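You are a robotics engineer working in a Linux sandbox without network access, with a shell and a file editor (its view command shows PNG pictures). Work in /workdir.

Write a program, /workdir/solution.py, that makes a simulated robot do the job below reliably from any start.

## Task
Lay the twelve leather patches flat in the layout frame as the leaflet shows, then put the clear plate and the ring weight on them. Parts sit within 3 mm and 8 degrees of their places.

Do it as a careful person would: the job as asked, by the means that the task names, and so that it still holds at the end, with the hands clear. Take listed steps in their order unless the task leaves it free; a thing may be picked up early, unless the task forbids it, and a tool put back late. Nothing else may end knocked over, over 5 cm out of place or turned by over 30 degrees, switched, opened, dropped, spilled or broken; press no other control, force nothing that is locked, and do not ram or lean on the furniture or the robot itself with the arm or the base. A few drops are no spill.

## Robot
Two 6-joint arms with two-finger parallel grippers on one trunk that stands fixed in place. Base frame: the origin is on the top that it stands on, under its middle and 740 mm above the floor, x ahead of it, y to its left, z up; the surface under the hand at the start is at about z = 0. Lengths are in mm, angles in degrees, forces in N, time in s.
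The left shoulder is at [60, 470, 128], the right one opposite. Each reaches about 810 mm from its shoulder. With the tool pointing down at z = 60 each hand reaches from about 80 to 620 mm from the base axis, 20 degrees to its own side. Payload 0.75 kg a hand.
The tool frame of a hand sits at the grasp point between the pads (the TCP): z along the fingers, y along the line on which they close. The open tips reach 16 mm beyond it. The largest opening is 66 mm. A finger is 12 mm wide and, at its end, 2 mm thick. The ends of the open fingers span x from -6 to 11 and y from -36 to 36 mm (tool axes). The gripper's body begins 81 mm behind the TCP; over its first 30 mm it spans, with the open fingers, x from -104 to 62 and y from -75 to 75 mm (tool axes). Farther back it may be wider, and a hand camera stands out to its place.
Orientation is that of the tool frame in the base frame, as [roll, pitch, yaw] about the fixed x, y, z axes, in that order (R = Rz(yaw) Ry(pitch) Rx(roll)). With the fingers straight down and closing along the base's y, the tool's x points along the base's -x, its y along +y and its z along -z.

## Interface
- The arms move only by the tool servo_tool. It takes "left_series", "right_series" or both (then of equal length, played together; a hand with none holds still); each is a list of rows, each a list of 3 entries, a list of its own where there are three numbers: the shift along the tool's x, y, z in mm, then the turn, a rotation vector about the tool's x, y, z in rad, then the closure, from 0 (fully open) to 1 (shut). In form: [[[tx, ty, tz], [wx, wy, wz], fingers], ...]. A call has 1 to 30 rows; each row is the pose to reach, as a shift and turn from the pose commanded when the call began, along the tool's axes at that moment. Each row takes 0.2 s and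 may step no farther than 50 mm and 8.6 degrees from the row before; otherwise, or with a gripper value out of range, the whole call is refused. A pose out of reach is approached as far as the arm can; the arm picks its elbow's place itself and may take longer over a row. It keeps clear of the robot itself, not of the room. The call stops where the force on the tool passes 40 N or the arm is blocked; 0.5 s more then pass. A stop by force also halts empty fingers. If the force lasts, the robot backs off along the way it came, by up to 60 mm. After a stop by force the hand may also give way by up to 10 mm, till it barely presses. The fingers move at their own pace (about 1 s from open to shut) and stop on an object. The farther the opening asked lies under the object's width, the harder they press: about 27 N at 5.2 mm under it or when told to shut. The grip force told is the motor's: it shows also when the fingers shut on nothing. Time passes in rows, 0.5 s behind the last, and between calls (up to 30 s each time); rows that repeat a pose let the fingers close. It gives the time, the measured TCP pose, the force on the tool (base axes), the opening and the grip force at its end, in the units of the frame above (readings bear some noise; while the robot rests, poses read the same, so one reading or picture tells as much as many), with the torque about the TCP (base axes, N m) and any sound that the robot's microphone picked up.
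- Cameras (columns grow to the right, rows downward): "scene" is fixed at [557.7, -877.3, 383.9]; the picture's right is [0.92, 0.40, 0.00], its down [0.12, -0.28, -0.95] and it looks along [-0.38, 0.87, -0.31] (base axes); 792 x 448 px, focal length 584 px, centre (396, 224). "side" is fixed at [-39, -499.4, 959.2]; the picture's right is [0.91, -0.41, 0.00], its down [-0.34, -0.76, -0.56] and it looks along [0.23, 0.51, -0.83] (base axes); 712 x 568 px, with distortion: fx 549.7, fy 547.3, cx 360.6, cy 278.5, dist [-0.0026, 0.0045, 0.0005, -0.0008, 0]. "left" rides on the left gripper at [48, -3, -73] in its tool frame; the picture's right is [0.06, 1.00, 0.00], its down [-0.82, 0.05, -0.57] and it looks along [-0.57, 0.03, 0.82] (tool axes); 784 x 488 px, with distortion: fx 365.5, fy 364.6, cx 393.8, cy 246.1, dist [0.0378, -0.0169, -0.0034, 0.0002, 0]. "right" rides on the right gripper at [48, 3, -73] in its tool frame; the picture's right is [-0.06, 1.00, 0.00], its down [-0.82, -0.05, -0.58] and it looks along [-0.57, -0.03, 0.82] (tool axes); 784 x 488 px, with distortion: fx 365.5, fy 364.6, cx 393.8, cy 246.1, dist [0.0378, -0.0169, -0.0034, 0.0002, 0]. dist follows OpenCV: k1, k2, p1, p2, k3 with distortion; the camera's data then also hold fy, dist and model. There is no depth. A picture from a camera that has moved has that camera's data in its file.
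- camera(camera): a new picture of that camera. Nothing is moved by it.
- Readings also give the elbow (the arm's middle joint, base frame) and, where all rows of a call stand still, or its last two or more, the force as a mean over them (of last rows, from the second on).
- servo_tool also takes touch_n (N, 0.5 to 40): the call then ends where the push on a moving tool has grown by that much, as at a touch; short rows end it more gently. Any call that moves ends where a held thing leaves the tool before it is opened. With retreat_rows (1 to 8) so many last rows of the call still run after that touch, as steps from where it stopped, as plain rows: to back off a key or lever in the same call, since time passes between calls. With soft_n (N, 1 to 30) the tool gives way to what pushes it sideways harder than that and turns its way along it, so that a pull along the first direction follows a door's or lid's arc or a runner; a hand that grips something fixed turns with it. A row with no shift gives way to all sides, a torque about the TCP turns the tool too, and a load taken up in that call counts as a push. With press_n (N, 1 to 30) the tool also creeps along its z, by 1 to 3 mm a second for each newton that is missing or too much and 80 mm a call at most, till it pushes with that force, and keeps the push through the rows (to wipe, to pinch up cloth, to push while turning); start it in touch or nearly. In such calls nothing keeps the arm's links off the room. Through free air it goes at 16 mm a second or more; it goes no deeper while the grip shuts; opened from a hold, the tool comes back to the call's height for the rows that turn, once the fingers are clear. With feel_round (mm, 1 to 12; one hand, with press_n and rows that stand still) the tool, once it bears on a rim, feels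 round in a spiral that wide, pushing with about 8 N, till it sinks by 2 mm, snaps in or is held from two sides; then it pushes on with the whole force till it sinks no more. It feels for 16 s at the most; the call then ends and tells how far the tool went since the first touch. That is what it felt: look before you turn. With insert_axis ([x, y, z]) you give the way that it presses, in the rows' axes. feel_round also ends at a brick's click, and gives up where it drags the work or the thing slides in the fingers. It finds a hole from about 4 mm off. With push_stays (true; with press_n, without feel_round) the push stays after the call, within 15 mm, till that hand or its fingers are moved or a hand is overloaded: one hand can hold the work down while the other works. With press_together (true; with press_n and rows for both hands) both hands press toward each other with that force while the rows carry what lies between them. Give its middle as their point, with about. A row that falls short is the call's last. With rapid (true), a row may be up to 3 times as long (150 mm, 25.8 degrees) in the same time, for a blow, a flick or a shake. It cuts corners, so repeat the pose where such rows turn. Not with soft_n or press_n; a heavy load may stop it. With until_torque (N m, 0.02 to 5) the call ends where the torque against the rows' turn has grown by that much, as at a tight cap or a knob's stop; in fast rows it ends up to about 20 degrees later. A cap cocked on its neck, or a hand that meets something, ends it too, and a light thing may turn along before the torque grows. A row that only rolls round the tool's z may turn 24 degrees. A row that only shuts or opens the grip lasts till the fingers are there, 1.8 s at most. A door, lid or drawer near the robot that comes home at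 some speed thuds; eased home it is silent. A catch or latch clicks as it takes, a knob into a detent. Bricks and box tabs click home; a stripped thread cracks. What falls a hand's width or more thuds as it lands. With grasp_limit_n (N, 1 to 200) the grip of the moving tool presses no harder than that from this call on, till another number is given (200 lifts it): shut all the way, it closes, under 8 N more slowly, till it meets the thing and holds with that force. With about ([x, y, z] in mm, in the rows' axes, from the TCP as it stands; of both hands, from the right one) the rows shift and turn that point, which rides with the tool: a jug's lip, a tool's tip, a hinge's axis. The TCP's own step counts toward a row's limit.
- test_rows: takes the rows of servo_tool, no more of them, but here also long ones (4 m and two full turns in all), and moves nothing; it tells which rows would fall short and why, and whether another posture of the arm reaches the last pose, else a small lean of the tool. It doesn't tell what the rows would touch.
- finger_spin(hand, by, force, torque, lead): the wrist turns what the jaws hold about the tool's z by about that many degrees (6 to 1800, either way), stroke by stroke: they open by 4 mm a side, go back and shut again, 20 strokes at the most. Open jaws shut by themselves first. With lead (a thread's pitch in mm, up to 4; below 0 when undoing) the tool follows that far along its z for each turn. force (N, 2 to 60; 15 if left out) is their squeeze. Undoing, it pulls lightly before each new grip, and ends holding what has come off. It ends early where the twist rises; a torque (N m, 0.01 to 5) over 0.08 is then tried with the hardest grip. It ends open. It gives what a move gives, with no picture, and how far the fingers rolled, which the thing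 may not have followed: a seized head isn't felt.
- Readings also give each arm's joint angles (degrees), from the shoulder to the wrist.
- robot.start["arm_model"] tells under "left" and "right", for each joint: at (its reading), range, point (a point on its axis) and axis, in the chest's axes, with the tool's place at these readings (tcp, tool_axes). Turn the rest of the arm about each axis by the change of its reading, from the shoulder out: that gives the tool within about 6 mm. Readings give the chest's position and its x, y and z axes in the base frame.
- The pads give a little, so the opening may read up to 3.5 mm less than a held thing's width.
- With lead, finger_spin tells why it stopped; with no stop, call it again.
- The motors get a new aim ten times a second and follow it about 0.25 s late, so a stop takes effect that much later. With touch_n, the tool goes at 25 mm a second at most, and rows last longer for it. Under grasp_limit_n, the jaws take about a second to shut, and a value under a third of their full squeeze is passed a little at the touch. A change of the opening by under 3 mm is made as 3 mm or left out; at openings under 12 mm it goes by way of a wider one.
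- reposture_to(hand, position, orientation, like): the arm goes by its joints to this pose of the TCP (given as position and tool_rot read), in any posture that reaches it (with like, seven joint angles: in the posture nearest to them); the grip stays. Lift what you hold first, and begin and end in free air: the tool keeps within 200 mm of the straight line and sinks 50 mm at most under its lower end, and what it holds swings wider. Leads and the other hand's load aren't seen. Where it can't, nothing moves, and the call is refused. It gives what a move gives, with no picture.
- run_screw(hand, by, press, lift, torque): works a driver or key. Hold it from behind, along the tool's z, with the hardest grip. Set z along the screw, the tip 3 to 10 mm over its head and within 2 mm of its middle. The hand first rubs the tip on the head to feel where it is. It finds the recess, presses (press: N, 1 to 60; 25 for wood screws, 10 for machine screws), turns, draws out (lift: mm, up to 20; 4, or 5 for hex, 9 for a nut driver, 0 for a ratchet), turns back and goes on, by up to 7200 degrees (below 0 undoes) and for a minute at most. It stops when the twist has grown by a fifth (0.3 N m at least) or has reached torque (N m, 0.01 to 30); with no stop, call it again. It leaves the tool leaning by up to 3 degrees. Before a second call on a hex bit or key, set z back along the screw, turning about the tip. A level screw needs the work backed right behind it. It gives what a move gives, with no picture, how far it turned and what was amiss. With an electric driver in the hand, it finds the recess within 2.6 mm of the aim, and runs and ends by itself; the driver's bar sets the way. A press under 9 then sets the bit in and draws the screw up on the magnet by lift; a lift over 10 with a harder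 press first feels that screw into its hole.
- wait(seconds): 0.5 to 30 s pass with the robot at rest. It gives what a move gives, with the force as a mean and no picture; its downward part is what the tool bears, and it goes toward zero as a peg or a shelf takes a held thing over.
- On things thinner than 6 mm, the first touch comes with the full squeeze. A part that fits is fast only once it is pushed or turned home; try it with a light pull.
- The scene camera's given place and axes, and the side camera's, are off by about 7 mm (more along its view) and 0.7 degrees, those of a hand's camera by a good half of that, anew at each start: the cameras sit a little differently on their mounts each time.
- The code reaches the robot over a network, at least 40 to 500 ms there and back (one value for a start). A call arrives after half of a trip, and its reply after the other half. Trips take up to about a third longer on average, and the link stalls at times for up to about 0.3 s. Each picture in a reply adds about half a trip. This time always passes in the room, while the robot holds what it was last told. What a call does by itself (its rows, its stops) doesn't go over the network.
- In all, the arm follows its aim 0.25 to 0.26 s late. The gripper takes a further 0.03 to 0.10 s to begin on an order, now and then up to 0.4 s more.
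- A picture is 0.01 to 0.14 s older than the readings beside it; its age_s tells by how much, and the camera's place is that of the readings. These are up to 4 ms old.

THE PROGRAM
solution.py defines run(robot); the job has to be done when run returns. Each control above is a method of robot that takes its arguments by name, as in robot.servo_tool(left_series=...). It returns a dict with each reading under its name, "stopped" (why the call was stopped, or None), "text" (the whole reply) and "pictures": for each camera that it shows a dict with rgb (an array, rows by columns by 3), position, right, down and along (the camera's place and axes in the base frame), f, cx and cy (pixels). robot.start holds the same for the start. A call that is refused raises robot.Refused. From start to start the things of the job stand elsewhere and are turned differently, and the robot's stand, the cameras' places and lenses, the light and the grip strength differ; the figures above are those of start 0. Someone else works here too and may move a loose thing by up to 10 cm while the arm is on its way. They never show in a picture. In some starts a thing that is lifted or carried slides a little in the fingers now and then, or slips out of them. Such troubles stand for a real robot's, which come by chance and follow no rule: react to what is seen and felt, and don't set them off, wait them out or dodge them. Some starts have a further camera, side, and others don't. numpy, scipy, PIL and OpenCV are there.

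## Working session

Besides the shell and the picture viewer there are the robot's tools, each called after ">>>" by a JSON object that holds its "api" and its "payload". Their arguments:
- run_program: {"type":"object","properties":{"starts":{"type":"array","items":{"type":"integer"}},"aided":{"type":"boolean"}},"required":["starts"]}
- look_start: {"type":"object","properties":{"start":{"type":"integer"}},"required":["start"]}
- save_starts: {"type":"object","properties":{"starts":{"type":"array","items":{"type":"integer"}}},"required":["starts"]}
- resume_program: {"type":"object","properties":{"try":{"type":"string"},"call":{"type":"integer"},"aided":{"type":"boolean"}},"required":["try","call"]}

Start 0 reads:
t: 0.0
left_position: [306.6, 390.4, 316.7]
left_tool_rot: [179.9, -0.4, -180.0]
left_contact_force: [0.7, -0.1, -0.7]
left_ft_torque: [0.03, -0.01, 0.0]
left_gripper_width: 65.9
left_gripper_force: 0.0
left_joint angles: [17.8, -16.4, 0.0, 90.2, 0.1, 106.7, 17.8]
left_elbow: [34.1, 478.0, 432.8]
right_position: [299.2, -470.0, 205.3]
right_tool_rot: [-179.9, -0.5, -179.8]
right_contact_force: [0.6, -0.4, 0.1]
right_ft_torque: [-0.02, -0.03, 0.01]
right_gripper_width: 65.9
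right_gripper_force: 0.2
right_joint angles: [0.1, -22.2, 0.0, 116.6, -0.1, 86.1, -0.2]
right_elbow: [2.1, -470.3, 428.0]
chest position: [0.1, 0.0, 127.9]
chest axes: [[1.0, 0.0, 0.0], [0.0, 1.0, 0.0], [0.0, 0.0, 1.0]]
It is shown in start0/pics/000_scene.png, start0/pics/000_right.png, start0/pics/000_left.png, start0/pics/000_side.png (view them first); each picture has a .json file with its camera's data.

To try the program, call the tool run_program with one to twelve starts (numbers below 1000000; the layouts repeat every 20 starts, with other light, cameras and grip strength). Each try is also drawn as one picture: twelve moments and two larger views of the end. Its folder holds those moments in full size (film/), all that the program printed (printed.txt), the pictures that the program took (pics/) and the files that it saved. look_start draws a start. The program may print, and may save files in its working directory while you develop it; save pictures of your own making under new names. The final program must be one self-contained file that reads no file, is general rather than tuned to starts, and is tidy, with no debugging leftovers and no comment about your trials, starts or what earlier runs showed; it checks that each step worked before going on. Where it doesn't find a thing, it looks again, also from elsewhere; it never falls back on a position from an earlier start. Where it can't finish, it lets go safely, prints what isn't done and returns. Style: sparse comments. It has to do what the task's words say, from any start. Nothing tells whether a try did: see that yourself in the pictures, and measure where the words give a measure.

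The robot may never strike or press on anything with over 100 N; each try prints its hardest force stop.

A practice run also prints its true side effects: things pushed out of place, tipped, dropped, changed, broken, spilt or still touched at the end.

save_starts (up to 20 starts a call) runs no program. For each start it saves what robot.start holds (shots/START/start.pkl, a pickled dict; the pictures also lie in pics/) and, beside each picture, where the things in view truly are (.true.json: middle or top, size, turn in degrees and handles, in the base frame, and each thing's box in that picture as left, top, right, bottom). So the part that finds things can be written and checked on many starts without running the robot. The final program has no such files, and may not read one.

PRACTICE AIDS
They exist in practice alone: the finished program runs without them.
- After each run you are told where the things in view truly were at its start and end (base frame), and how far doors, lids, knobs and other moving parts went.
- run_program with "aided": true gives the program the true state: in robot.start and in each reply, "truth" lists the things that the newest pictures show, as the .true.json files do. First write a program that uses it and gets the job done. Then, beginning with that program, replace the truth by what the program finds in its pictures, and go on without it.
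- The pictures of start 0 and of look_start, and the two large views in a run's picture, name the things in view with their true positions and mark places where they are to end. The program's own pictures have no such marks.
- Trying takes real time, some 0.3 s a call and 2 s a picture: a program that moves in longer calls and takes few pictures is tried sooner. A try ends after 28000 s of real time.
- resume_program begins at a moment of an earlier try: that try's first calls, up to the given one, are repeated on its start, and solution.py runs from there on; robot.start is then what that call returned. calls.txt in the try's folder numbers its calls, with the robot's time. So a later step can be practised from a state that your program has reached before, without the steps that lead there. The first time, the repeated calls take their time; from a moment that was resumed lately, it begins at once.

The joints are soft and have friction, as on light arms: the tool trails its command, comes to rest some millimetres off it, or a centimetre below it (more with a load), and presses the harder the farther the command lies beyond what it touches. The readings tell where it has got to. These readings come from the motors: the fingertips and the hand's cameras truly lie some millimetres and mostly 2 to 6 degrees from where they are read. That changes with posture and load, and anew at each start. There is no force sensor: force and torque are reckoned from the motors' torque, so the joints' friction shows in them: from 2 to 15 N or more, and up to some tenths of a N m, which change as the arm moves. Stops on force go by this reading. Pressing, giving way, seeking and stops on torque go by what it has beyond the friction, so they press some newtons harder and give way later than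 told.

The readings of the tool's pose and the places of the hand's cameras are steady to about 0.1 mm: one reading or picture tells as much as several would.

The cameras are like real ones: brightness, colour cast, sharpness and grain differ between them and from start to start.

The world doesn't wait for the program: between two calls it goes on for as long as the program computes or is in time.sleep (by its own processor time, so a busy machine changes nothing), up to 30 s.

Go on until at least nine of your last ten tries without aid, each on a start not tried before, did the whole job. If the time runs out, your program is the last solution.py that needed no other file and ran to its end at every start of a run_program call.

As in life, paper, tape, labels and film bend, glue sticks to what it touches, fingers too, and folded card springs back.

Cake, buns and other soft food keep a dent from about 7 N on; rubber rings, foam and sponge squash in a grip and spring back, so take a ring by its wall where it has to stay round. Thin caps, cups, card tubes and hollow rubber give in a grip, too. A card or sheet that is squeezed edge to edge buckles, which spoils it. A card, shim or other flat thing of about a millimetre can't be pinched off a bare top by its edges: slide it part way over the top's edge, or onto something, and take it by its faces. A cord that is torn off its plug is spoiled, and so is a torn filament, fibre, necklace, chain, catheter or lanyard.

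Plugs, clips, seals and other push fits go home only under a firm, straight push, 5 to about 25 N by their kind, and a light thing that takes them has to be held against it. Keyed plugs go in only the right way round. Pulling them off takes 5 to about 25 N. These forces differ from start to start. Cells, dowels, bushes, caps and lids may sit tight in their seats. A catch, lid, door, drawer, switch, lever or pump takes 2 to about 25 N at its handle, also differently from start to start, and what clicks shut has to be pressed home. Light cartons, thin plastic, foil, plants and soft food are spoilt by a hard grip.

```bash
cd /workdir; ls -laR . | head -50; cat start0/pics/*.json; nproc; free -g
```

```text
.:
total 16
drwxr-xr-x  4 agent agent 4096 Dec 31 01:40 .
drwxr-xr-x 22 root  root  4096 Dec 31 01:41 ..
drwxr-xr-x  2 agent agent 4096 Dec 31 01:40 pics
drwxr-xr-x  3 agent agent 4096 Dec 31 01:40 start0

./pics:
total 8
drwxr-xr-x 2 agent agent 4096 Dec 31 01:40 .
drwxr-xr-x 4 agent agent 4096 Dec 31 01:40 ..

./start0:
total 12
drwxr-xr-x 3 agent agent 4096 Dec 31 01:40 .
drwxr-xr-x 4 agent agent 4096 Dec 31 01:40 ..
drwxr-xr-x 2 agent agent 4096 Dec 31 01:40 pics

./start0/pics:
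total 1960
drwxr-xr-x 2 agent agent   4096 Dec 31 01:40 .
drwxr-xr-x 3 agent agent   4096 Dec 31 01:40 ..
-rw-r--r-- 1 agent agent    272 Jan  1  1970 000_left.json
-rw-r--r-- 1 agent agent 524626 Jan  1  1970 000_left.png
-rw-r--r-- 1 agent agent    273 Jan  1  1970 000_right.json
-rw-r--r-- 1 agent agent 383244 Jan  1  1970 000_right.png
-rw-r--r-- 1 agent agent    194 Jan  1  1970 000_scene.json
-rw-r--r-- 1 agent agent 509535 Jan  1  1970 000_scene.png
-rw-r--r-- 1 agent agent    275 Jan  1  1970 000_side.json
-rw-r--r-- 1 agent agent 556510 Jan  1  1970 000_side.png
{"position": [259.3, 387.1, 389.8], "right": [-0.059, 0.9982, 0.0026], "down": [0.8217, 0.0471, 0.568], "along": [0.5669, 0.0356, -0.8231], "f": 365.5, "cx": 393.8, "cy": 246.1, "fy": 364.6, "dist": [0.0378, -0.0169, -0.0034, 0.0002, 0], "model": "radial", "age_s": 0.036}{"position": [251.8, -468.2, 278.8], "right": [0.0564, 0.9984, -0.0012], "down": [0.8217, -0.0458, 0.568], "along": [0.567, -0.033, -0.823], "f": 365.5, "cx": 393.8, "cy": 246.1, "fy": 364.6, "dist": [0.0378, -0.0169, -0.0034, 0.0002, 0], "model": "radial", "age_s": 0.049}{"position": [557.7, -877.3, 383.9], "right": [0.9171, 0.3987, 0.0], "down": [0.1232, -0.2833, -0.9511], "along": [-0.3791, 0.8722, -0.309], "f": 583.8, "cx": 396.0, "cy": 224.0, "age_s": 0.092}{"position": [-39.0, -499.4, 959.2], "right": [0.9113, -0.4118, 0.0], "down": [-0.3424, -0.7576, -0.5557], "along": [0.2289, 0.5064, -0.8314], "f": 549.7, "cx": 360.6, "cy": 278.5, "fy": 547.3, "dist": [-0.0026, 0.0045, 0.0005, -0.0008, 0], "model": "radial", "age_s": 0.089}2
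               total        used        free      shared  buff/cache   available
Mem:               3           0           3           0           0           3
Swap:              0           0           0
```

View /workdir/start0/pics/000_scene.png

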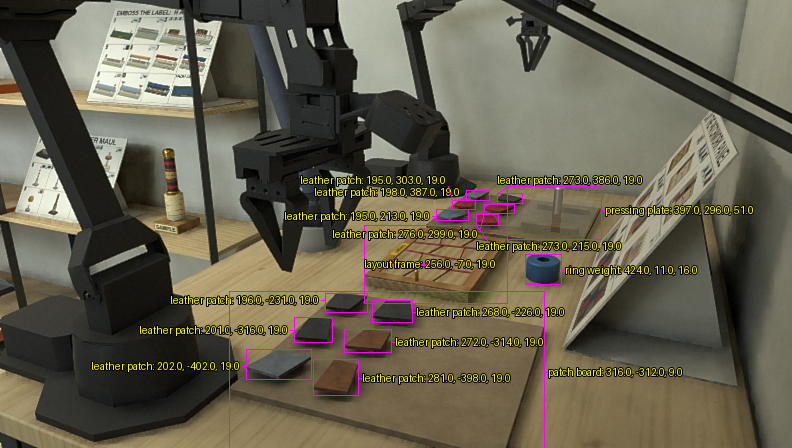

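View /workdir/start0/pics/000_right.png

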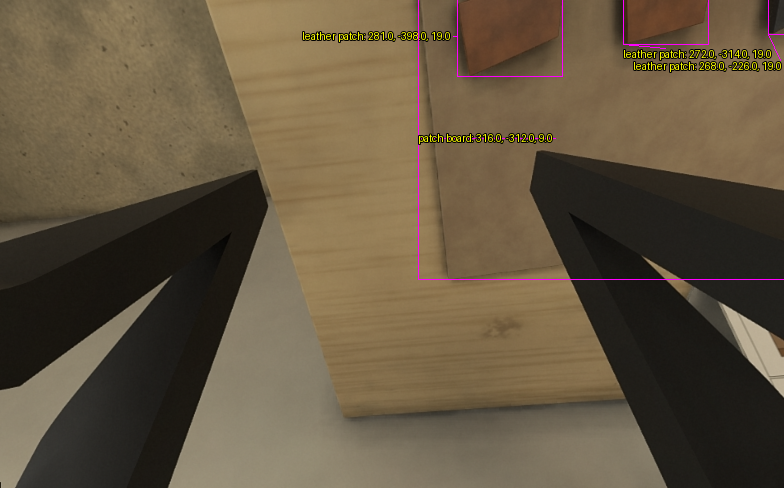

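View /workdir/start0/pics/000_left.png

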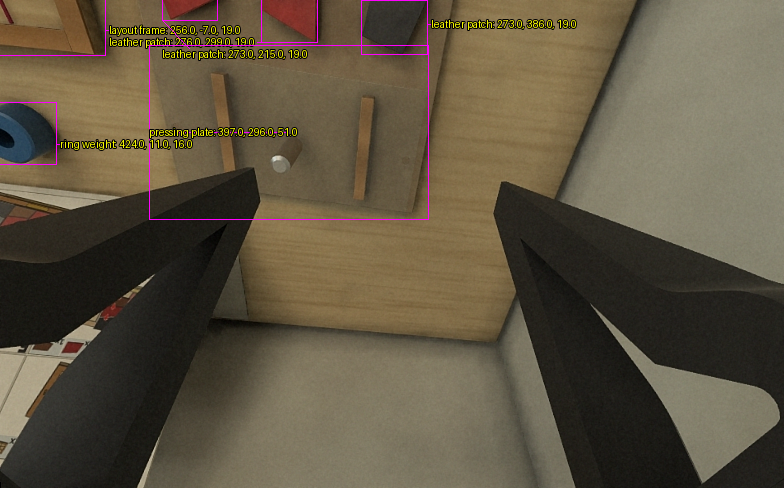

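View /workdir/start0/pics/000_side.png

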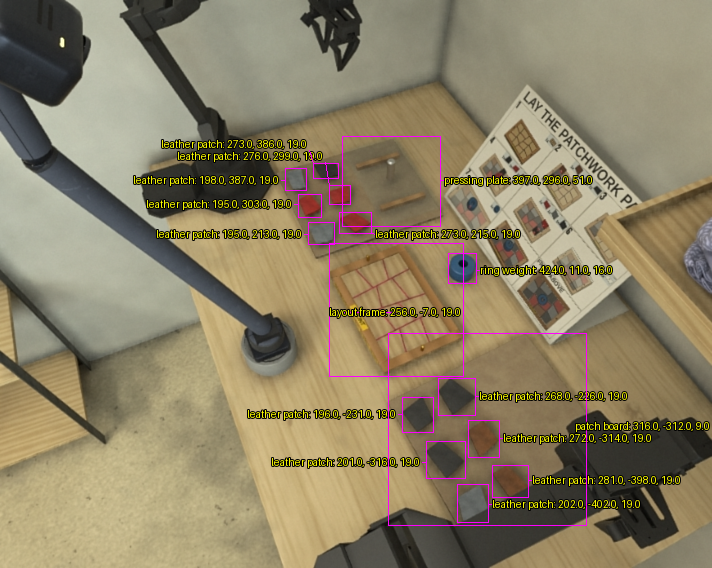

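>>> {"api": "save_starts", "payload": {"starts": [0,1,2,3,4,5,6,7,8,9,10,11,12,13,14,15,16,17,18,19]}}

```text
shots/0: start.pkl, pics/000_scene.true.json, pics/000_right.true.json, pics/000_left.true.json, pics/000_side.true.json
shots/1: start.pkl, pics/000_scene.true.json, pics/000_right.true.json, pics/000_left.true.json, pics/000_side.true.json
shots/2: start.pkl, pics/000_scene.true.json, pics/000_right.true.json, pics/000_left.true.json, pics/000_side.true.json
shots/3: start.pkl, pics/000_scene.true.json, pics/000_right.true.json, pics/000_left.true.json, pics/000_side.true.json
shots/4: start.pkl, pics/000_scene.true.json, pics/000_right.true.json, pics/000_left.true.json, pics/000_side.true.json
shots/5: start.pkl, pics/000_scene.true.json, pics/000_right.true.json, pics/000_left.true.json, pics/000_side.true.json
shots/6: start.pkl, pics/000_scene.true.json, pics/000_right.true.json, pics/000_left.true.json, pics/000_side.true.json
shots/7: start.pkl, pics/000_scene.true.json, pics/000_right.true.json, pics/000_left.true.json, pics/000_side.true.json
shots/8: start.pkl, pics/000_scene.true.json, pics/000_right.true.json, pics/000_left.true.json, pics/000_side.true.json
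shots/9: start.pkl, pics/000_scene.true.json, pics/000_right.true.json, pics/000_left.true.json, pics/000_side.true.json
shots/10: start.pkl, pics/000_scene.true.json, pics/000_right.true.json, pics/000_left.true.json, pics/000_side.true.json
shots/11: start.pkl, pics/000_scene.true.json, pics/000_right.true.json, pics/000_left.true.json, pics/000_side.true.json
shots/12: start.pkl, pics/000_scene.true.json, pics/000_right.true.json, pics/000_left.true.json, pics/000_side.true.json
shots/13: start.pkl, pics/000_scene.true.json, pics/000_right.true.json, pics/000_left.true.json, pics/000_side.true.json
shots/14: start.pkl, pics/000_scene.true.json, pics/000_right.true.json, pics/000_left.true.json, pics/000_side.true.json
shots/15: start.pkl, pics/000_scene.true.json, pics/000_right.true.json, pics/000_left.true.json, pics/000_side.true.json
shots/16: start.pkl, pics/000_scene.true.json, pics/000_right.true.json, pics/000_left.true.json, pics/000_side.true.json
shots/17: start.pkl, pics/000_scene.true.json, pics/000_right.true.json, pics/000_left.true.json, pics/000_side.true.json
shots/18: start.pkl, pics/000_scene.true.json, pics/000_right.true.json, pics/000_left.true.json, pics/000_side.true.json
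shots/19: start.pkl, pics/000_scene.true.json, pics/000_right.true.json, pics/000_left.true.json, pics/000_side.true.json
```

>>> {"api": "look_start", "payload": {"start": 1}}

```text
t: 0.0
left_position: [284.3, 307.6, 358.1]
left_tool_rot: [179.7, -0.3, 179.9]
left_contact_force: [1.0, -0.3, -0.5]
left_ft_torque: [0.02, 0.01, -0.01]
left_gripper_width: 66.0
left_gripper_force: 0.0
left_joint angles: [35.9, -10.2, 0.0, 75.7, 0.0, 114.9, 35.8]
left_elbow: [64.1, 466.9, 434.0]
right_position: [290.0, 3.4, 225.6]
right_tool_rot: [-179.7, -0.2, -179.9]
right_contact_force: [-0.3, -0.3, 0.9]
right_ft_torque: [0.07, -0.05, 0.01]
right_gripper_width: 66.0
right_gripper_force: 0.0
right_joint angles: [64.1, 48.0, 0.0, 14.0, 0.1, 118.4, 64.0]
right_elbow: [175.2, -234.0, 285.0]
chest position: [0.1, -0.2, 128.1]
chest axes: [[1.0, -0.0002, 0.0], [0.0002, 1.0, 0.0], [0.0, 0.0, 1.0]]
pictures: runs/002_start1/pics/000_scene.png, runs/002_start1/pics/000_right.png, runs/002_start1/pics/000_left.png, runs/002_start1/pics/000_side.png
```

```bash
cd /workdir; ls shots/0 shots/0/pics; python3 -c "
import json
for c in ['scene','side','left','right']:
    print(c); d=json.load(open(f'shots/0/pics/000_{c}.true.json'))
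    for t in d if isinstance(d,list) else d.items(): print('  ',t)
"; python3 -c "
import pickle,numpy as np
d=pickle.load(open('shots/0/start.pkl','rb'))
for k,v in d.items():
    if k=='pictures':
        for c,p in v.items(): print(c,{a:(b if a!='rgb' else b.shape) for a,b in p.items()})
    else: print(k,v)
"; python3 -c "import cv2,scipy,numpy,sys;print(cv2.__version__,scipy.__version__,numpy.__version__,sys.version)"; pip list 2>/dev/null
```

```text
shots/0:
pics
start.pkl

shots/0/pics:
000_left.json
000_left.png
000_left.true.json
000_right.json
000_right.png
000_right.true.json
000_scene.json
000_scene.png
000_scene.true.json
000_side.json
000_side.png
000_side.true.json
scene
   ('time_s', 0.0)
   ('things', [{'name': 'layout frame', 'centre': [256.0, -7.0, 19.0], 'size': [250.0, 170.0, 37.0], 'yaw': -89.0, 'tilt': 0, 'foot_top_z': [0.0, 37.0], 'box': [364, 225, 507, 303]}, {'name': 'leather patch', 'centre': [201.0, -316.0, 19.0], 'size': [55.0, 43.0, 4.0], 'yaw': -79.0, 'tilt': 0, 'foot_top_z': [17.0, 22.0], 'box': [294, 317, 332, 342]}, {'name': 'leather patch', 'centre': [195.0, 213.0, 19.0], 'size': [50.0, 57.0, 4.0], 'yaw': -104.0, 'tilt': 0, 'foot_top_z': [17.0, 22.0], 'box': [436, 209, 468, 220]}, {'name': 'leather patch', 'centre': [272.0, -314.0, 19.0], 'size': [46.0, 45.0, 4.0], 'yaw': -82.0, 'tilt': 0, 'foot_top_z': [17.0, 22.0], 'box': [344, 329, 391, 352]}, {'name': 'leather patch', 'centre': [276.0, 299.0, 19.0], 'size': [47.0, 51.0, 4.0], 'yaw': -98.0, 'tilt': 0, 'foot_top_z': [17.0, 22.0], 'box': [484, 204, 514, 213]}, {'name': 'leather patch', 'centre': [268.0, -226.0, 19.0], 'size': [56.0, 55.0, 4.0], 'yaw': -73.0, 'tilt': 0, 'foot_top_z': [17.0, 22.0], 'box': [372, 300, 412, 322]}, {'name': 'leather patch', 'centre': [198.0, 387.0, 19.0],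 'size': [63.0, 38.0, 4.0], 'yaw': -101.0, 'tilt': 0, 'foot_top_z': [17.0, 22.0], 'box': [466, 190, 489, 200]}, {'name': 'leather patch', 'centre': [281.0, -398.0, 19.0], 'size': [58.0, 39.0, 4.0], 'yaw': -83.0, 'tilt': 0, 'foot_top_z': [17.0, 22.0], 'box': [313, 359, 358, 395]}, {'name': 'leather patch', 'centre': [273.0, 215.0, 19.0], 'size': [52.0, 52.0, 4.0], 'yaw': -81.0, 'tilt': 0, 'foot_top_z': [17.0, 22.0], 'box': [476, 214, 498, 225]}, {'name': 'leather patch', 'centre': [273.0, 386.0, 19.0], 'size': [46.0, 55.0, 4.0], 'yaw': -106.0, 'tilt': 0, 'foot_top_z': [17.0, 22.0], 'box': [497, 193, 522, 203]}, {'name': 'leather patch', 'centre': [196.0, -231.0, 19.0], 'size': [47.0, 47.0, 4.0], 'yaw': -80.0, 'tilt': 0, 'foot_top_z': [17.0, 22.0], 'box': [325, 293, 367, 312]}, {'name': 'leather patch', 'centre': [202.0, -402.0, 19.0], 'size': [50.0, 56.0, 4.0], 'yaw': -91.0, 'tilt': 0, 'foot_top_z': [17.0, 22.0], 'box': [246, 349, 311, 379]}, {'name': 'leather patch', 'centre': [195.0, 303.0, 19.0], 'size': [52.0, 42.0, 4.0], 'yaw': -82.0, 'tilt': 0, 'foot_top_z': [17.0, 22.0], 'box': [452, 200, 475, 209]}, {'name': 'pressing plate', 'centre': [397.0, 296.0, 51.0], 'size': [250.0, 140.0, 60.0], 'yaw': -92.0, 'tilt': 0, 'foot_top_z': [21.0, 81.0], 'box': [507, 186, 601, 239]}, {'name': 'ring weight', 'centre': [424.0, 11.0, 16.0], 'size': [54.0, 54.0, 32.0], 'yaw': 12.0, 'tilt': 0, 'foot_top_z': [0.0, 32.0], 'box': [525, 254, 561, 284]}, {'name': 'patch board', 'centre': [316.0, -312.0, 9.0], 'size': [270.0, 305.0, 17.0], 'yaw': -87.0, 'tilt': 0, 'foot_top_z': [0.0, 17.0], 'box': [229, 291, 544, 448]}])
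side
   ('time_s', 0.0)
   ('things', [{'name': 'layout frame', 'centre': [256.0, -7.0, 19.0], 'size': [250.0, 170.0, 37.0], 'yaw': -89.0, 'tilt': 0, 'foot_top_z': [0.0, 37.0], 'box': [329, 243, 463, 376]}, {'name': 'leather patch', 'centre': [201.0, -316.0, 19.0], 'size': [55.0, 43.0, 4.0], 'yaw': -79.0, 'tilt': 0, 'foot_top_z': [17.0, 22.0], 'box': [426, 441, 465, 478]}, {'name': 'leather patch', 'centre': [195.0, 213.0, 19.0], 'size': [50.0, 57.0, 4.0], 'yaw': -104.0, 'tilt': 0, 'foot_top_z': [17.0, 22.0], 'box': [308, 222, 334, 244]}, {'name': 'leather patch', 'centre': [272.0, -314.0, 19.0], 'size': [46.0, 45.0, 4.0], 'yaw': -82.0, 'tilt': 0, 'foot_top_z': [17.0, 22.0], 'box': [468, 420, 499, 457]}, {'name': 'leather patch', 'centre': [276.0, 299.0, 19.0], 'size': [47.0, 51.0, 4.0], 'yaw': -98.0, 'tilt': 0, 'foot_top_z': [17.0, 22.0], 'box': [329, 185, 350, 204]}, {'name': 'leather patch', 'centre': [268.0, -226.0, 19.0], 'size': [56.0, 55.0, 4.0], 'yaw': -73.0, 'tilt': 0, 'foot_top_z': [17.0, 22.0], 'box': [438, 378, 475, 415]}, {'name': 'leather patch', 'centre': [198.0, 387.0, 19.0], 'size': [63.0, 38.0, 4.0], 'yaw': -101.0, 'tilt': 0, 'foot_top_z': [17.0, 22.0], 'box': [285, 168, 306, 190]}, {'name': 'leather patch', 'centre': [281.0, -398.0, 19.0], 'size': [58.0, 39.0, 4.0], 'yaw': -83.0, 'tilt': 0, 'foot_top_z': [17.0, 22.0], 'box': [492, 465, 528, 497]}, {'name': 'leather patch', 'centre': [273.0, 215.0, 19.0], 'size': [52.0, 52.0, 4.0], 'yaw': -81.0, 'tilt': 0, 'foot_top_z': [17.0, 22.0], 'box': [339, 212, 371, 233]}, {'name': 'leather patch', 'centre': [273.0, 386.0, 19.0], 'size': [46.0, 55.0, 4.0], 'yaw': -106.0, 'tilt': 0, 'foot_top_z': [17.0, 22.0], 'box': [313, 163, 338, 178]}, {'name': 'leather patch', 'centre': [196.0, -231.0, 19.0], 'size': [47.0, 47.0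, 4.0], 'yaw': -80.0, 'tilt': 0, 'foot_top_z': [17.0, 22.0], 'box': [402, 397, 433, 432]}, {'name': 'leather patch', 'centre': [202.0, -402.0, 19.0], 'size': [50.0, 56.0, 4.0], 'yaw': -91.0, 'tilt': 0, 'foot_top_z': [17.0, 22.0], 'box': [457, 484, 488, 522]}, {'name': 'leather patch', 'centre': [195.0, 303.0, 19.0], 'size': [52.0, 42.0, 4.0], 'yaw': -82.0, 'tilt': 0, 'foot_top_z': [17.0, 22.0], 'box': [298, 194, 321, 217]}, {'name': 'pressing plate', 'centre': [397.0, 296.0, 51.0], 'size': [250.0, 140.0, 60.0], 'yaw': -92.0, 'tilt': 0, 'foot_top_z': [21.0, 81.0], 'box': [342, 136, 440, 226]}, {'name': 'ring weight', 'centre': [424.0, 11.0, 16.0], 'size': [54.0, 54.0, 32.0], 'yaw': 12.0, 'tilt': 0, 'foot_top_z': [0.0, 32.0], 'box': [448, 253, 476, 283]}, {'name': 'patch board', 'centre': [316.0, -312.0, 9.0], 'size': [270.0, 305.0, 17.0], 'yaw': -87.0, 'tilt': 0, 'foot_top_z': [0.0, 17.0], 'box': [388, 333, 586, 525]}])
left
   ('time_s', 0.0)
   ('things', [{'name': 'layout frame', 'centre': [256.0, -7.0, 19.0], 'size': [250.0, 170.0, 37.0], 'yaw': -89.0, 'tilt': 0, 'foot_top_z': [0.0, 37.0], 'box': [-4, -3, 105, 55]}, {'name': 'leather patch', 'centre': [201.0, -316.0, 19.0], 'size': [55.0, 43.0, 4.0], 'yaw': -79.0, 'tilt': 0, 'foot_top_z': [17.0, 22.0]}, {'name': 'leather patch', 'centre': [195.0, 213.0, 19.0], 'size': [50.0, 57.0, 4.0], 'yaw': -104.0, 'tilt': 0, 'foot_top_z': [17.0, 22.0]}, {'name': 'leather patch', 'centre': [272.0, -314.0, 19.0], 'size': [46.0, 45.0, 4.0], 'yaw': -82.0, 'tilt': 0, 'foot_top_z': [17.0, 22.0]}, {'name': 'leather patch', 'centre': [276.0, 299.0, 19.0], 'size': [47.0, 51.0, 4.0], 'yaw': -98.0, 'tilt': 0, 'foot_top_z': [17.0, 22.0], 'box': [261, -1, 317, 42]}, {'name': 'leather patch', 'centre': [268.0, -226.0, 19.0], 'size': [56.0, 55.0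, 4.0], 'yaw': -73.0, 'tilt': 0, 'foot_top_z': [17.0, 22.0]}, {'name': 'leather patch', 'centre': [198.0, 387.0, 19.0], 'size': [63.0, 38.0, 4.0], 'yaw': -101.0, 'tilt': 0, 'foot_top_z': [17.0, 22.0]}, {'name': 'leather patch', 'centre': [281.0, -398.0, 19.0], 'size': [58.0, 39.0, 4.0], 'yaw': -83.0, 'tilt': 0, 'foot_top_z': [17.0, 22.0]}, {'name': 'leather patch', 'centre': [273.0, 215.0, 19.0], 'size': [52.0, 52.0, 4.0], 'yaw': -81.0, 'tilt': 0, 'foot_top_z': [17.0, 22.0], 'box': [162, -2, 217, 20]}, {'name': 'leather patch', 'centre': [273.0, 386.0, 19.0], 'size': [46.0, 55.0, 4.0], 'yaw': -106.0, 'tilt': 0, 'foot_top_z': [17.0, 22.0], 'box': [361, 0, 427, 54]}, {'name': 'leather patch', 'centre': [196.0, -231.0, 19.0], 'size': [47.0, 47.0, 4.0], 'yaw': -80.0, 'tilt': 0, 'foot_top_z': [17.0, 22.0]}, {'name': 'leather patch', 'centre': [202.0, -402.0, 19.0], 'size': [50.0, 56.0, 4.0], 'yaw': -91.0, 'tilt': 0, 'foot_top_z': [17.0, 22.0]}, {'name': 'leather patch', 'centre': [195.0, 303.0, 19.0], 'size': [52.0, 42.0, 4.0], 'yaw': -82.0, 'tilt': 0, 'foot_top_z': [17.0, 22.0]}, {'name': 'pressing plate', 'centre': [397.0, 296.0, 51.0], 'size': [250.0, 140.0, 60.0], 'yaw': -92.0, 'tilt': 0, 'foot_top_z': [21.0, 81.0], 'box': [149, 45, 428, 219]}, {'name': 'ring weight', 'centre': [424.0, 11.0, 16.0], 'size': [54.0, 54.0, 32.0], 'yaw': 12.0, 'tilt': 0, 'foot_top_z': [0.0, 32.0], 'box': [-4, 102, 56, 164]}, {'name': 'patch board', 'centre': [316.0, -312.0, 9.0], 'size': [270.0, 305.0, 17.0], 'yaw': -87.0, 'tilt': 0, 'foot_top_z': [0.0, 17.0]}])
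right
   ('time_s', 0.0)
   ('things', [{'name': 'layout frame', 'centre': [256.0, -7.0, 19.0], 'size': [250.0, 170.0, 37.0], 'yaw': -89.0, 'tilt': 0, 'foot_top_z': [0.0, 37.0]}, {'name': 'leather patch', 'centre': [201.0, -316.0, 19.0], 'size': [55.0, 43.0, 4.0], 'yaw': -79.0, 'tilt': 0, 'foot_top_z': [17.0, 22.0]}, {'name': 'leather patch', 'centre': [195.0, 213.0, 19.0], 'size': [50.0, 57.0, 4.0], 'yaw': -104.0, 'tilt': 0, 'foot_top_z': [17.0, 22.0]}, {'name': 'leather patch', 'centre': [272.0, -314.0, 19.0], 'size': [46.0, 45.0, 4.0], 'yaw': -82.0, 'tilt': 0, 'foot_top_z': [17.0, 22.0], 'box': [623, -3, 708, 44]}, {'name': 'leather patch', 'centre': [276.0, 299.0, 19.0], 'size': [47.0, 51.0, 4.0], 'yaw': -98.0, 'tilt': 0, 'foot_top_z': [17.0, 22.0]}, {'name': 'leather patch', 'centre': [268.0, -226.0, 19.0], 'size': [56.0, 55.0, 4.0], 'yaw': -73.0, 'tilt': 0, 'foot_top_z': [17.0, 22.0], 'box': [768, -3, 792, 34]}, {'name': 'leather patch', 'centre': [198.0, 387.0, 19.0], 'size': [63.0, 38.0, 4.0], 'yaw': -101.0, 'tilt': 0, 'foot_top_z': [17.0, 22.0]}, {'name': 'leather patch', 'centre': [281.0, -398.0, 19.0], 'size': [58.0, 39.0, 4.0], 'yaw': -83.0, 'tilt': 0, 'foot_top_z': [17.0, 22.0], 'box': [457, -2, 562, 76]}, {'name': 'leather patch', 'centre': [273.0, 215.0, 19.0], 'size': [52.0, 52.0, 4.0], 'yaw': -81.0, 'tilt': 0, 'foot_top_z': [17.0, 22.0]}, {'name': 'leather patch', 'centre': [273.0, 386.0, 19.0], 'size': [46.0, 55.0, 4.0], 'yaw': -106.0, 'tilt': 0, 'foot_top_z': [17.0, 22.0]}, {'name': 'leather patch', 'centre': [196.0, -231.0, 19.0], 'size': [47.0, 47.0, 4.0], 'yaw': -80.0, 'tilt': 0, 'foot_top_z': [17.0, 22.0]}, {'name': 'leather patch', 'centre': [202.0, -402.0, 19.0], 'size': [50.0, 56.0, 4.0], 'yaw': -91.0, 'tilt': 0, 'foot_top_z': [17.0, 22.0]}, {'name':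 'leather patch', 'centre': [195.0, 303.0, 19.0], 'size': [52.0, 42.0, 4.0], 'yaw': -82.0, 'tilt': 0, 'foot_top_z': [17.0, 22.0]}, {'name': 'pressing plate', 'centre': [397.0, 296.0, 51.0], 'size': [250.0, 140.0, 60.0], 'yaw': -92.0, 'tilt': 0, 'foot_top_z': [21.0, 81.0]}, {'name': 'ring weight', 'centre': [424.0, 11.0, 16.0], 'size': [54.0, 54.0, 32.0], 'yaw': 12.0, 'tilt': 0, 'foot_top_z': [0.0, 32.0]}, {'name': 'patch board', 'centre': [316.0, -312.0, 9.0], 'size': [270.0, 305.0, 17.0], 'yaw': -87.0, 'tilt': 0, 'foot_top_z': [0.0, 17.0], 'box': [418, -3, 791, 279]}])
stopped None
text t: 0.0
left_position: [306.6, 390.4, 316.7]
left_tool_rot: [179.9, -0.4, -180.0]
left_contact_force: [0.7, -0.1, -0.7]
left_ft_torque: [0.03, -0.01, 0.0]
left_gripper_width: 65.9
left_gripper_force: 0.0
left_joint angles: [17.8, -16.4, 0.0, 90.2, 0.1, 106.7, 17.8]
left_elbow: [34.1, 478.0, 432.8]
right_position: [299.2, -470.0, 205.3]
right_tool_rot: [-179.9, -0.5, -179.8]
right_contact_force: [0.6, -0.4, 0.1]
right_ft_torque: [-0.02, -0.03, 0.01]
right_gripper_width: 65.9
right_gripper_force: 0.2
right_joint angles: [0.1, -22.2, 0.0, 116.6, -0.1, 86.1, -0.2]
right_elbow: [2.1, -470.3, 428.0]
chest position: [0.1, 0.0, 127.9]
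chest axes: [[1.0, 0.0, 0.0], [0.0, 1.0, 0.0], [0.0, 0.0, 1.0]]
t 0.0
left_position [306.6, 390.4, 316.7]
left_tool_rot [179.9, -0.4, -180.0]
left_contact_force [0.7, -0.1, -0.7]
left_ft_torque [0.03, -0.01, 0.0]
left_gripper_width 65.9
left_gripper_force 0.0
left_joint angles [17.8, -16.4, 0.0, 90.2, 0.1, 106.7, 17.8]
left_elbow [34.1, 478.0, 432.8]
right_position [299.2, -470.0, 205.3]
right_tool_rot [-179.9, -0.5, -179.8]
right_contact_force [0.6, -0.4, 0.1]
right_ft_torque [-0.02, -0.03, 0.01]
right_gripper_width 65.9
right_gripper_force 0.2
right_joint angles [0.1, -22.2, 0.0, 116.6, -0.1, 86.1, -0.2]
right_elbow [2.1, -470.3, 428.0]
chest position [0.1, 0.0, 127.9]
chest axes [[1.0, 0.0, 0.0], [0.0, 1.0, 0.0], [0.0, 0.0, 1.0]]
scene {'position': array([ 557.7, -877.3,  383.9]), 'right': array([0.9171, 0.3987, 0.    ]), 'down': array([ 0.1232, -0.2833, -0.9511]), 'along': array([-0.3791,  0.8722, -0.309 ]), 'f': 583.8, 'cx': 396.0, 'cy': 224.0, 'age_s': 0.092, 'rgb': (448, 792, 3)}
right {'position': array([ 251.8, -468.2,  278.8]), 'right': array([ 0.0564,  0.9984, -0.0012]), 'down': array([ 0.8217, -0.0458,  0.568 ]), 'along': array([ 0.567, -0.033, -0.823]), 'f': 365.5, 'cx': 393.8, 'cy': 246.1, 'fy': 364.6, 'dist': array([ 0.0378, -0.0169, -0.0034,  0.0002,  0.    ]), 'model': 'radial', 'age_s': 0.049, 'rgb': (488, 784, 3)}
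left {'position': array([259.3, 387.1, 389.8]), 'right': array([-0.059 ,  0.9982,  0.0026]), 'down': array([0.8217, 0.0471, 0.568 ]), 'along': array([ 0.5669,  0.0356, -0.8231]), 'f': 365.5, 'cx': 393.8, 'cy': 246.1, 'fy': 364.6, 'dist': array([ 0.0378, -0.0169, -0.0034,  0.0002,  0.    ]), 'model': 'radial', 'age_s': 0.036, 'rgb': (488, 784, 3)}
side {'position': array([ -39. , -499.4,  959.2]), 'right': array([ 0.9113, -0.4118,  0.    ]), 'down': array([-0.3424, -0.7576, -0.5557]), 'along': array([ 0.2289,  0.5064, -0.8314]), 'f': 549.7, 'cx': 360.6, 'cy': 278.5, 'fy': 547.3, 'dist': array([-0.0026,  0.0045,  0.0005, -0.0008,  0.    ]), 'model': 'radial', 'age_s': 0.089, 'rgb': (568, 712, 3)}
arm_model {'left': {'at': [17.83, -16.36, 0.0, 90.17, 0.1, 106.68, 17.79], 'range': [[-175.0, 175.0], [-104.0, 70.0], [0.0, 0.0], [2.0, 178.0], [-175.0, 175.0], [-105.0, 126.0], [-175.0, 175.0]], 'point': [[60.0, 470.0, -48.0], [60.0, 470.0, 0.0], [60.0, 470.0, 0.0], [34.0, 478.4, 304.7], [216.8, 419.6, 360.4], [308.2, 390.2, 388.3], [307.3, 390.3, 283.6]], 'axis': [[0.0, 0.0, -1.0], [0.3061, 0.952, 0.0], [0.0, 0.0, 0.0], [0.3061, 0.952, 0.0], [-0.9142, 0.294, -0.2788], [0.3066, 0.9518, -0.0017], [0.0086, -0.001, 1.0]], 'slides': [False, False, False, False, False, False, False], 'tcp': [306.6, 390.4, 188.6], 'tool_axes': [[-1.0, 0.0002, 0.0078], [0.0003, 1.0, 0.001], [-0.0078, 0.001, -1.0]]}, 'right': {'at': [0.1, -22.19, 0.0, 116.64, -0.11, 86.06, -0.16], 'range': [[-175.0, 175.0], [-104.0, 70.0], [0.0, 0.0], [2.0, 178.0], [-175.0, 175.0], [-105.0, 126.0], [-175.0, 175.0]], 'point': [[60.0, -470.0, -48.0], [60.0, -470.0, 0.0], [60.0, -470.0, 0.0], [1.8, -470.1, 300.3], [201.2, -469.8, 284.8], [300.9, -469.6, 277.0], [300.0, -469.8, 172.3]], 'axis': [[0.0, 0.0, 1.0], [-0.0018, 1.0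, 0.0], [0.0, 0.0, 0.0], [-0.0018, 1.0, 0.0], [0.997, 0.0017, -0.0776], [-0.0019, 1.0, -0.002], [-0.0089, -0.002, -1.0]], 'slides': [False, False, False, False, False, False, False], 'tcp': [299.2, -470.0, 77.3], 'tool_axes': [[-1.0, -0.0039, 0.0082], [-0.004, 1.0, -0.002], [-0.0081, -0.002, -1.0]]}}
4.12.0 1.16.1 2.3.5 3.13.15 (main, Aug  5 2026, 12:25:43) [GCC 15.3.0]
```

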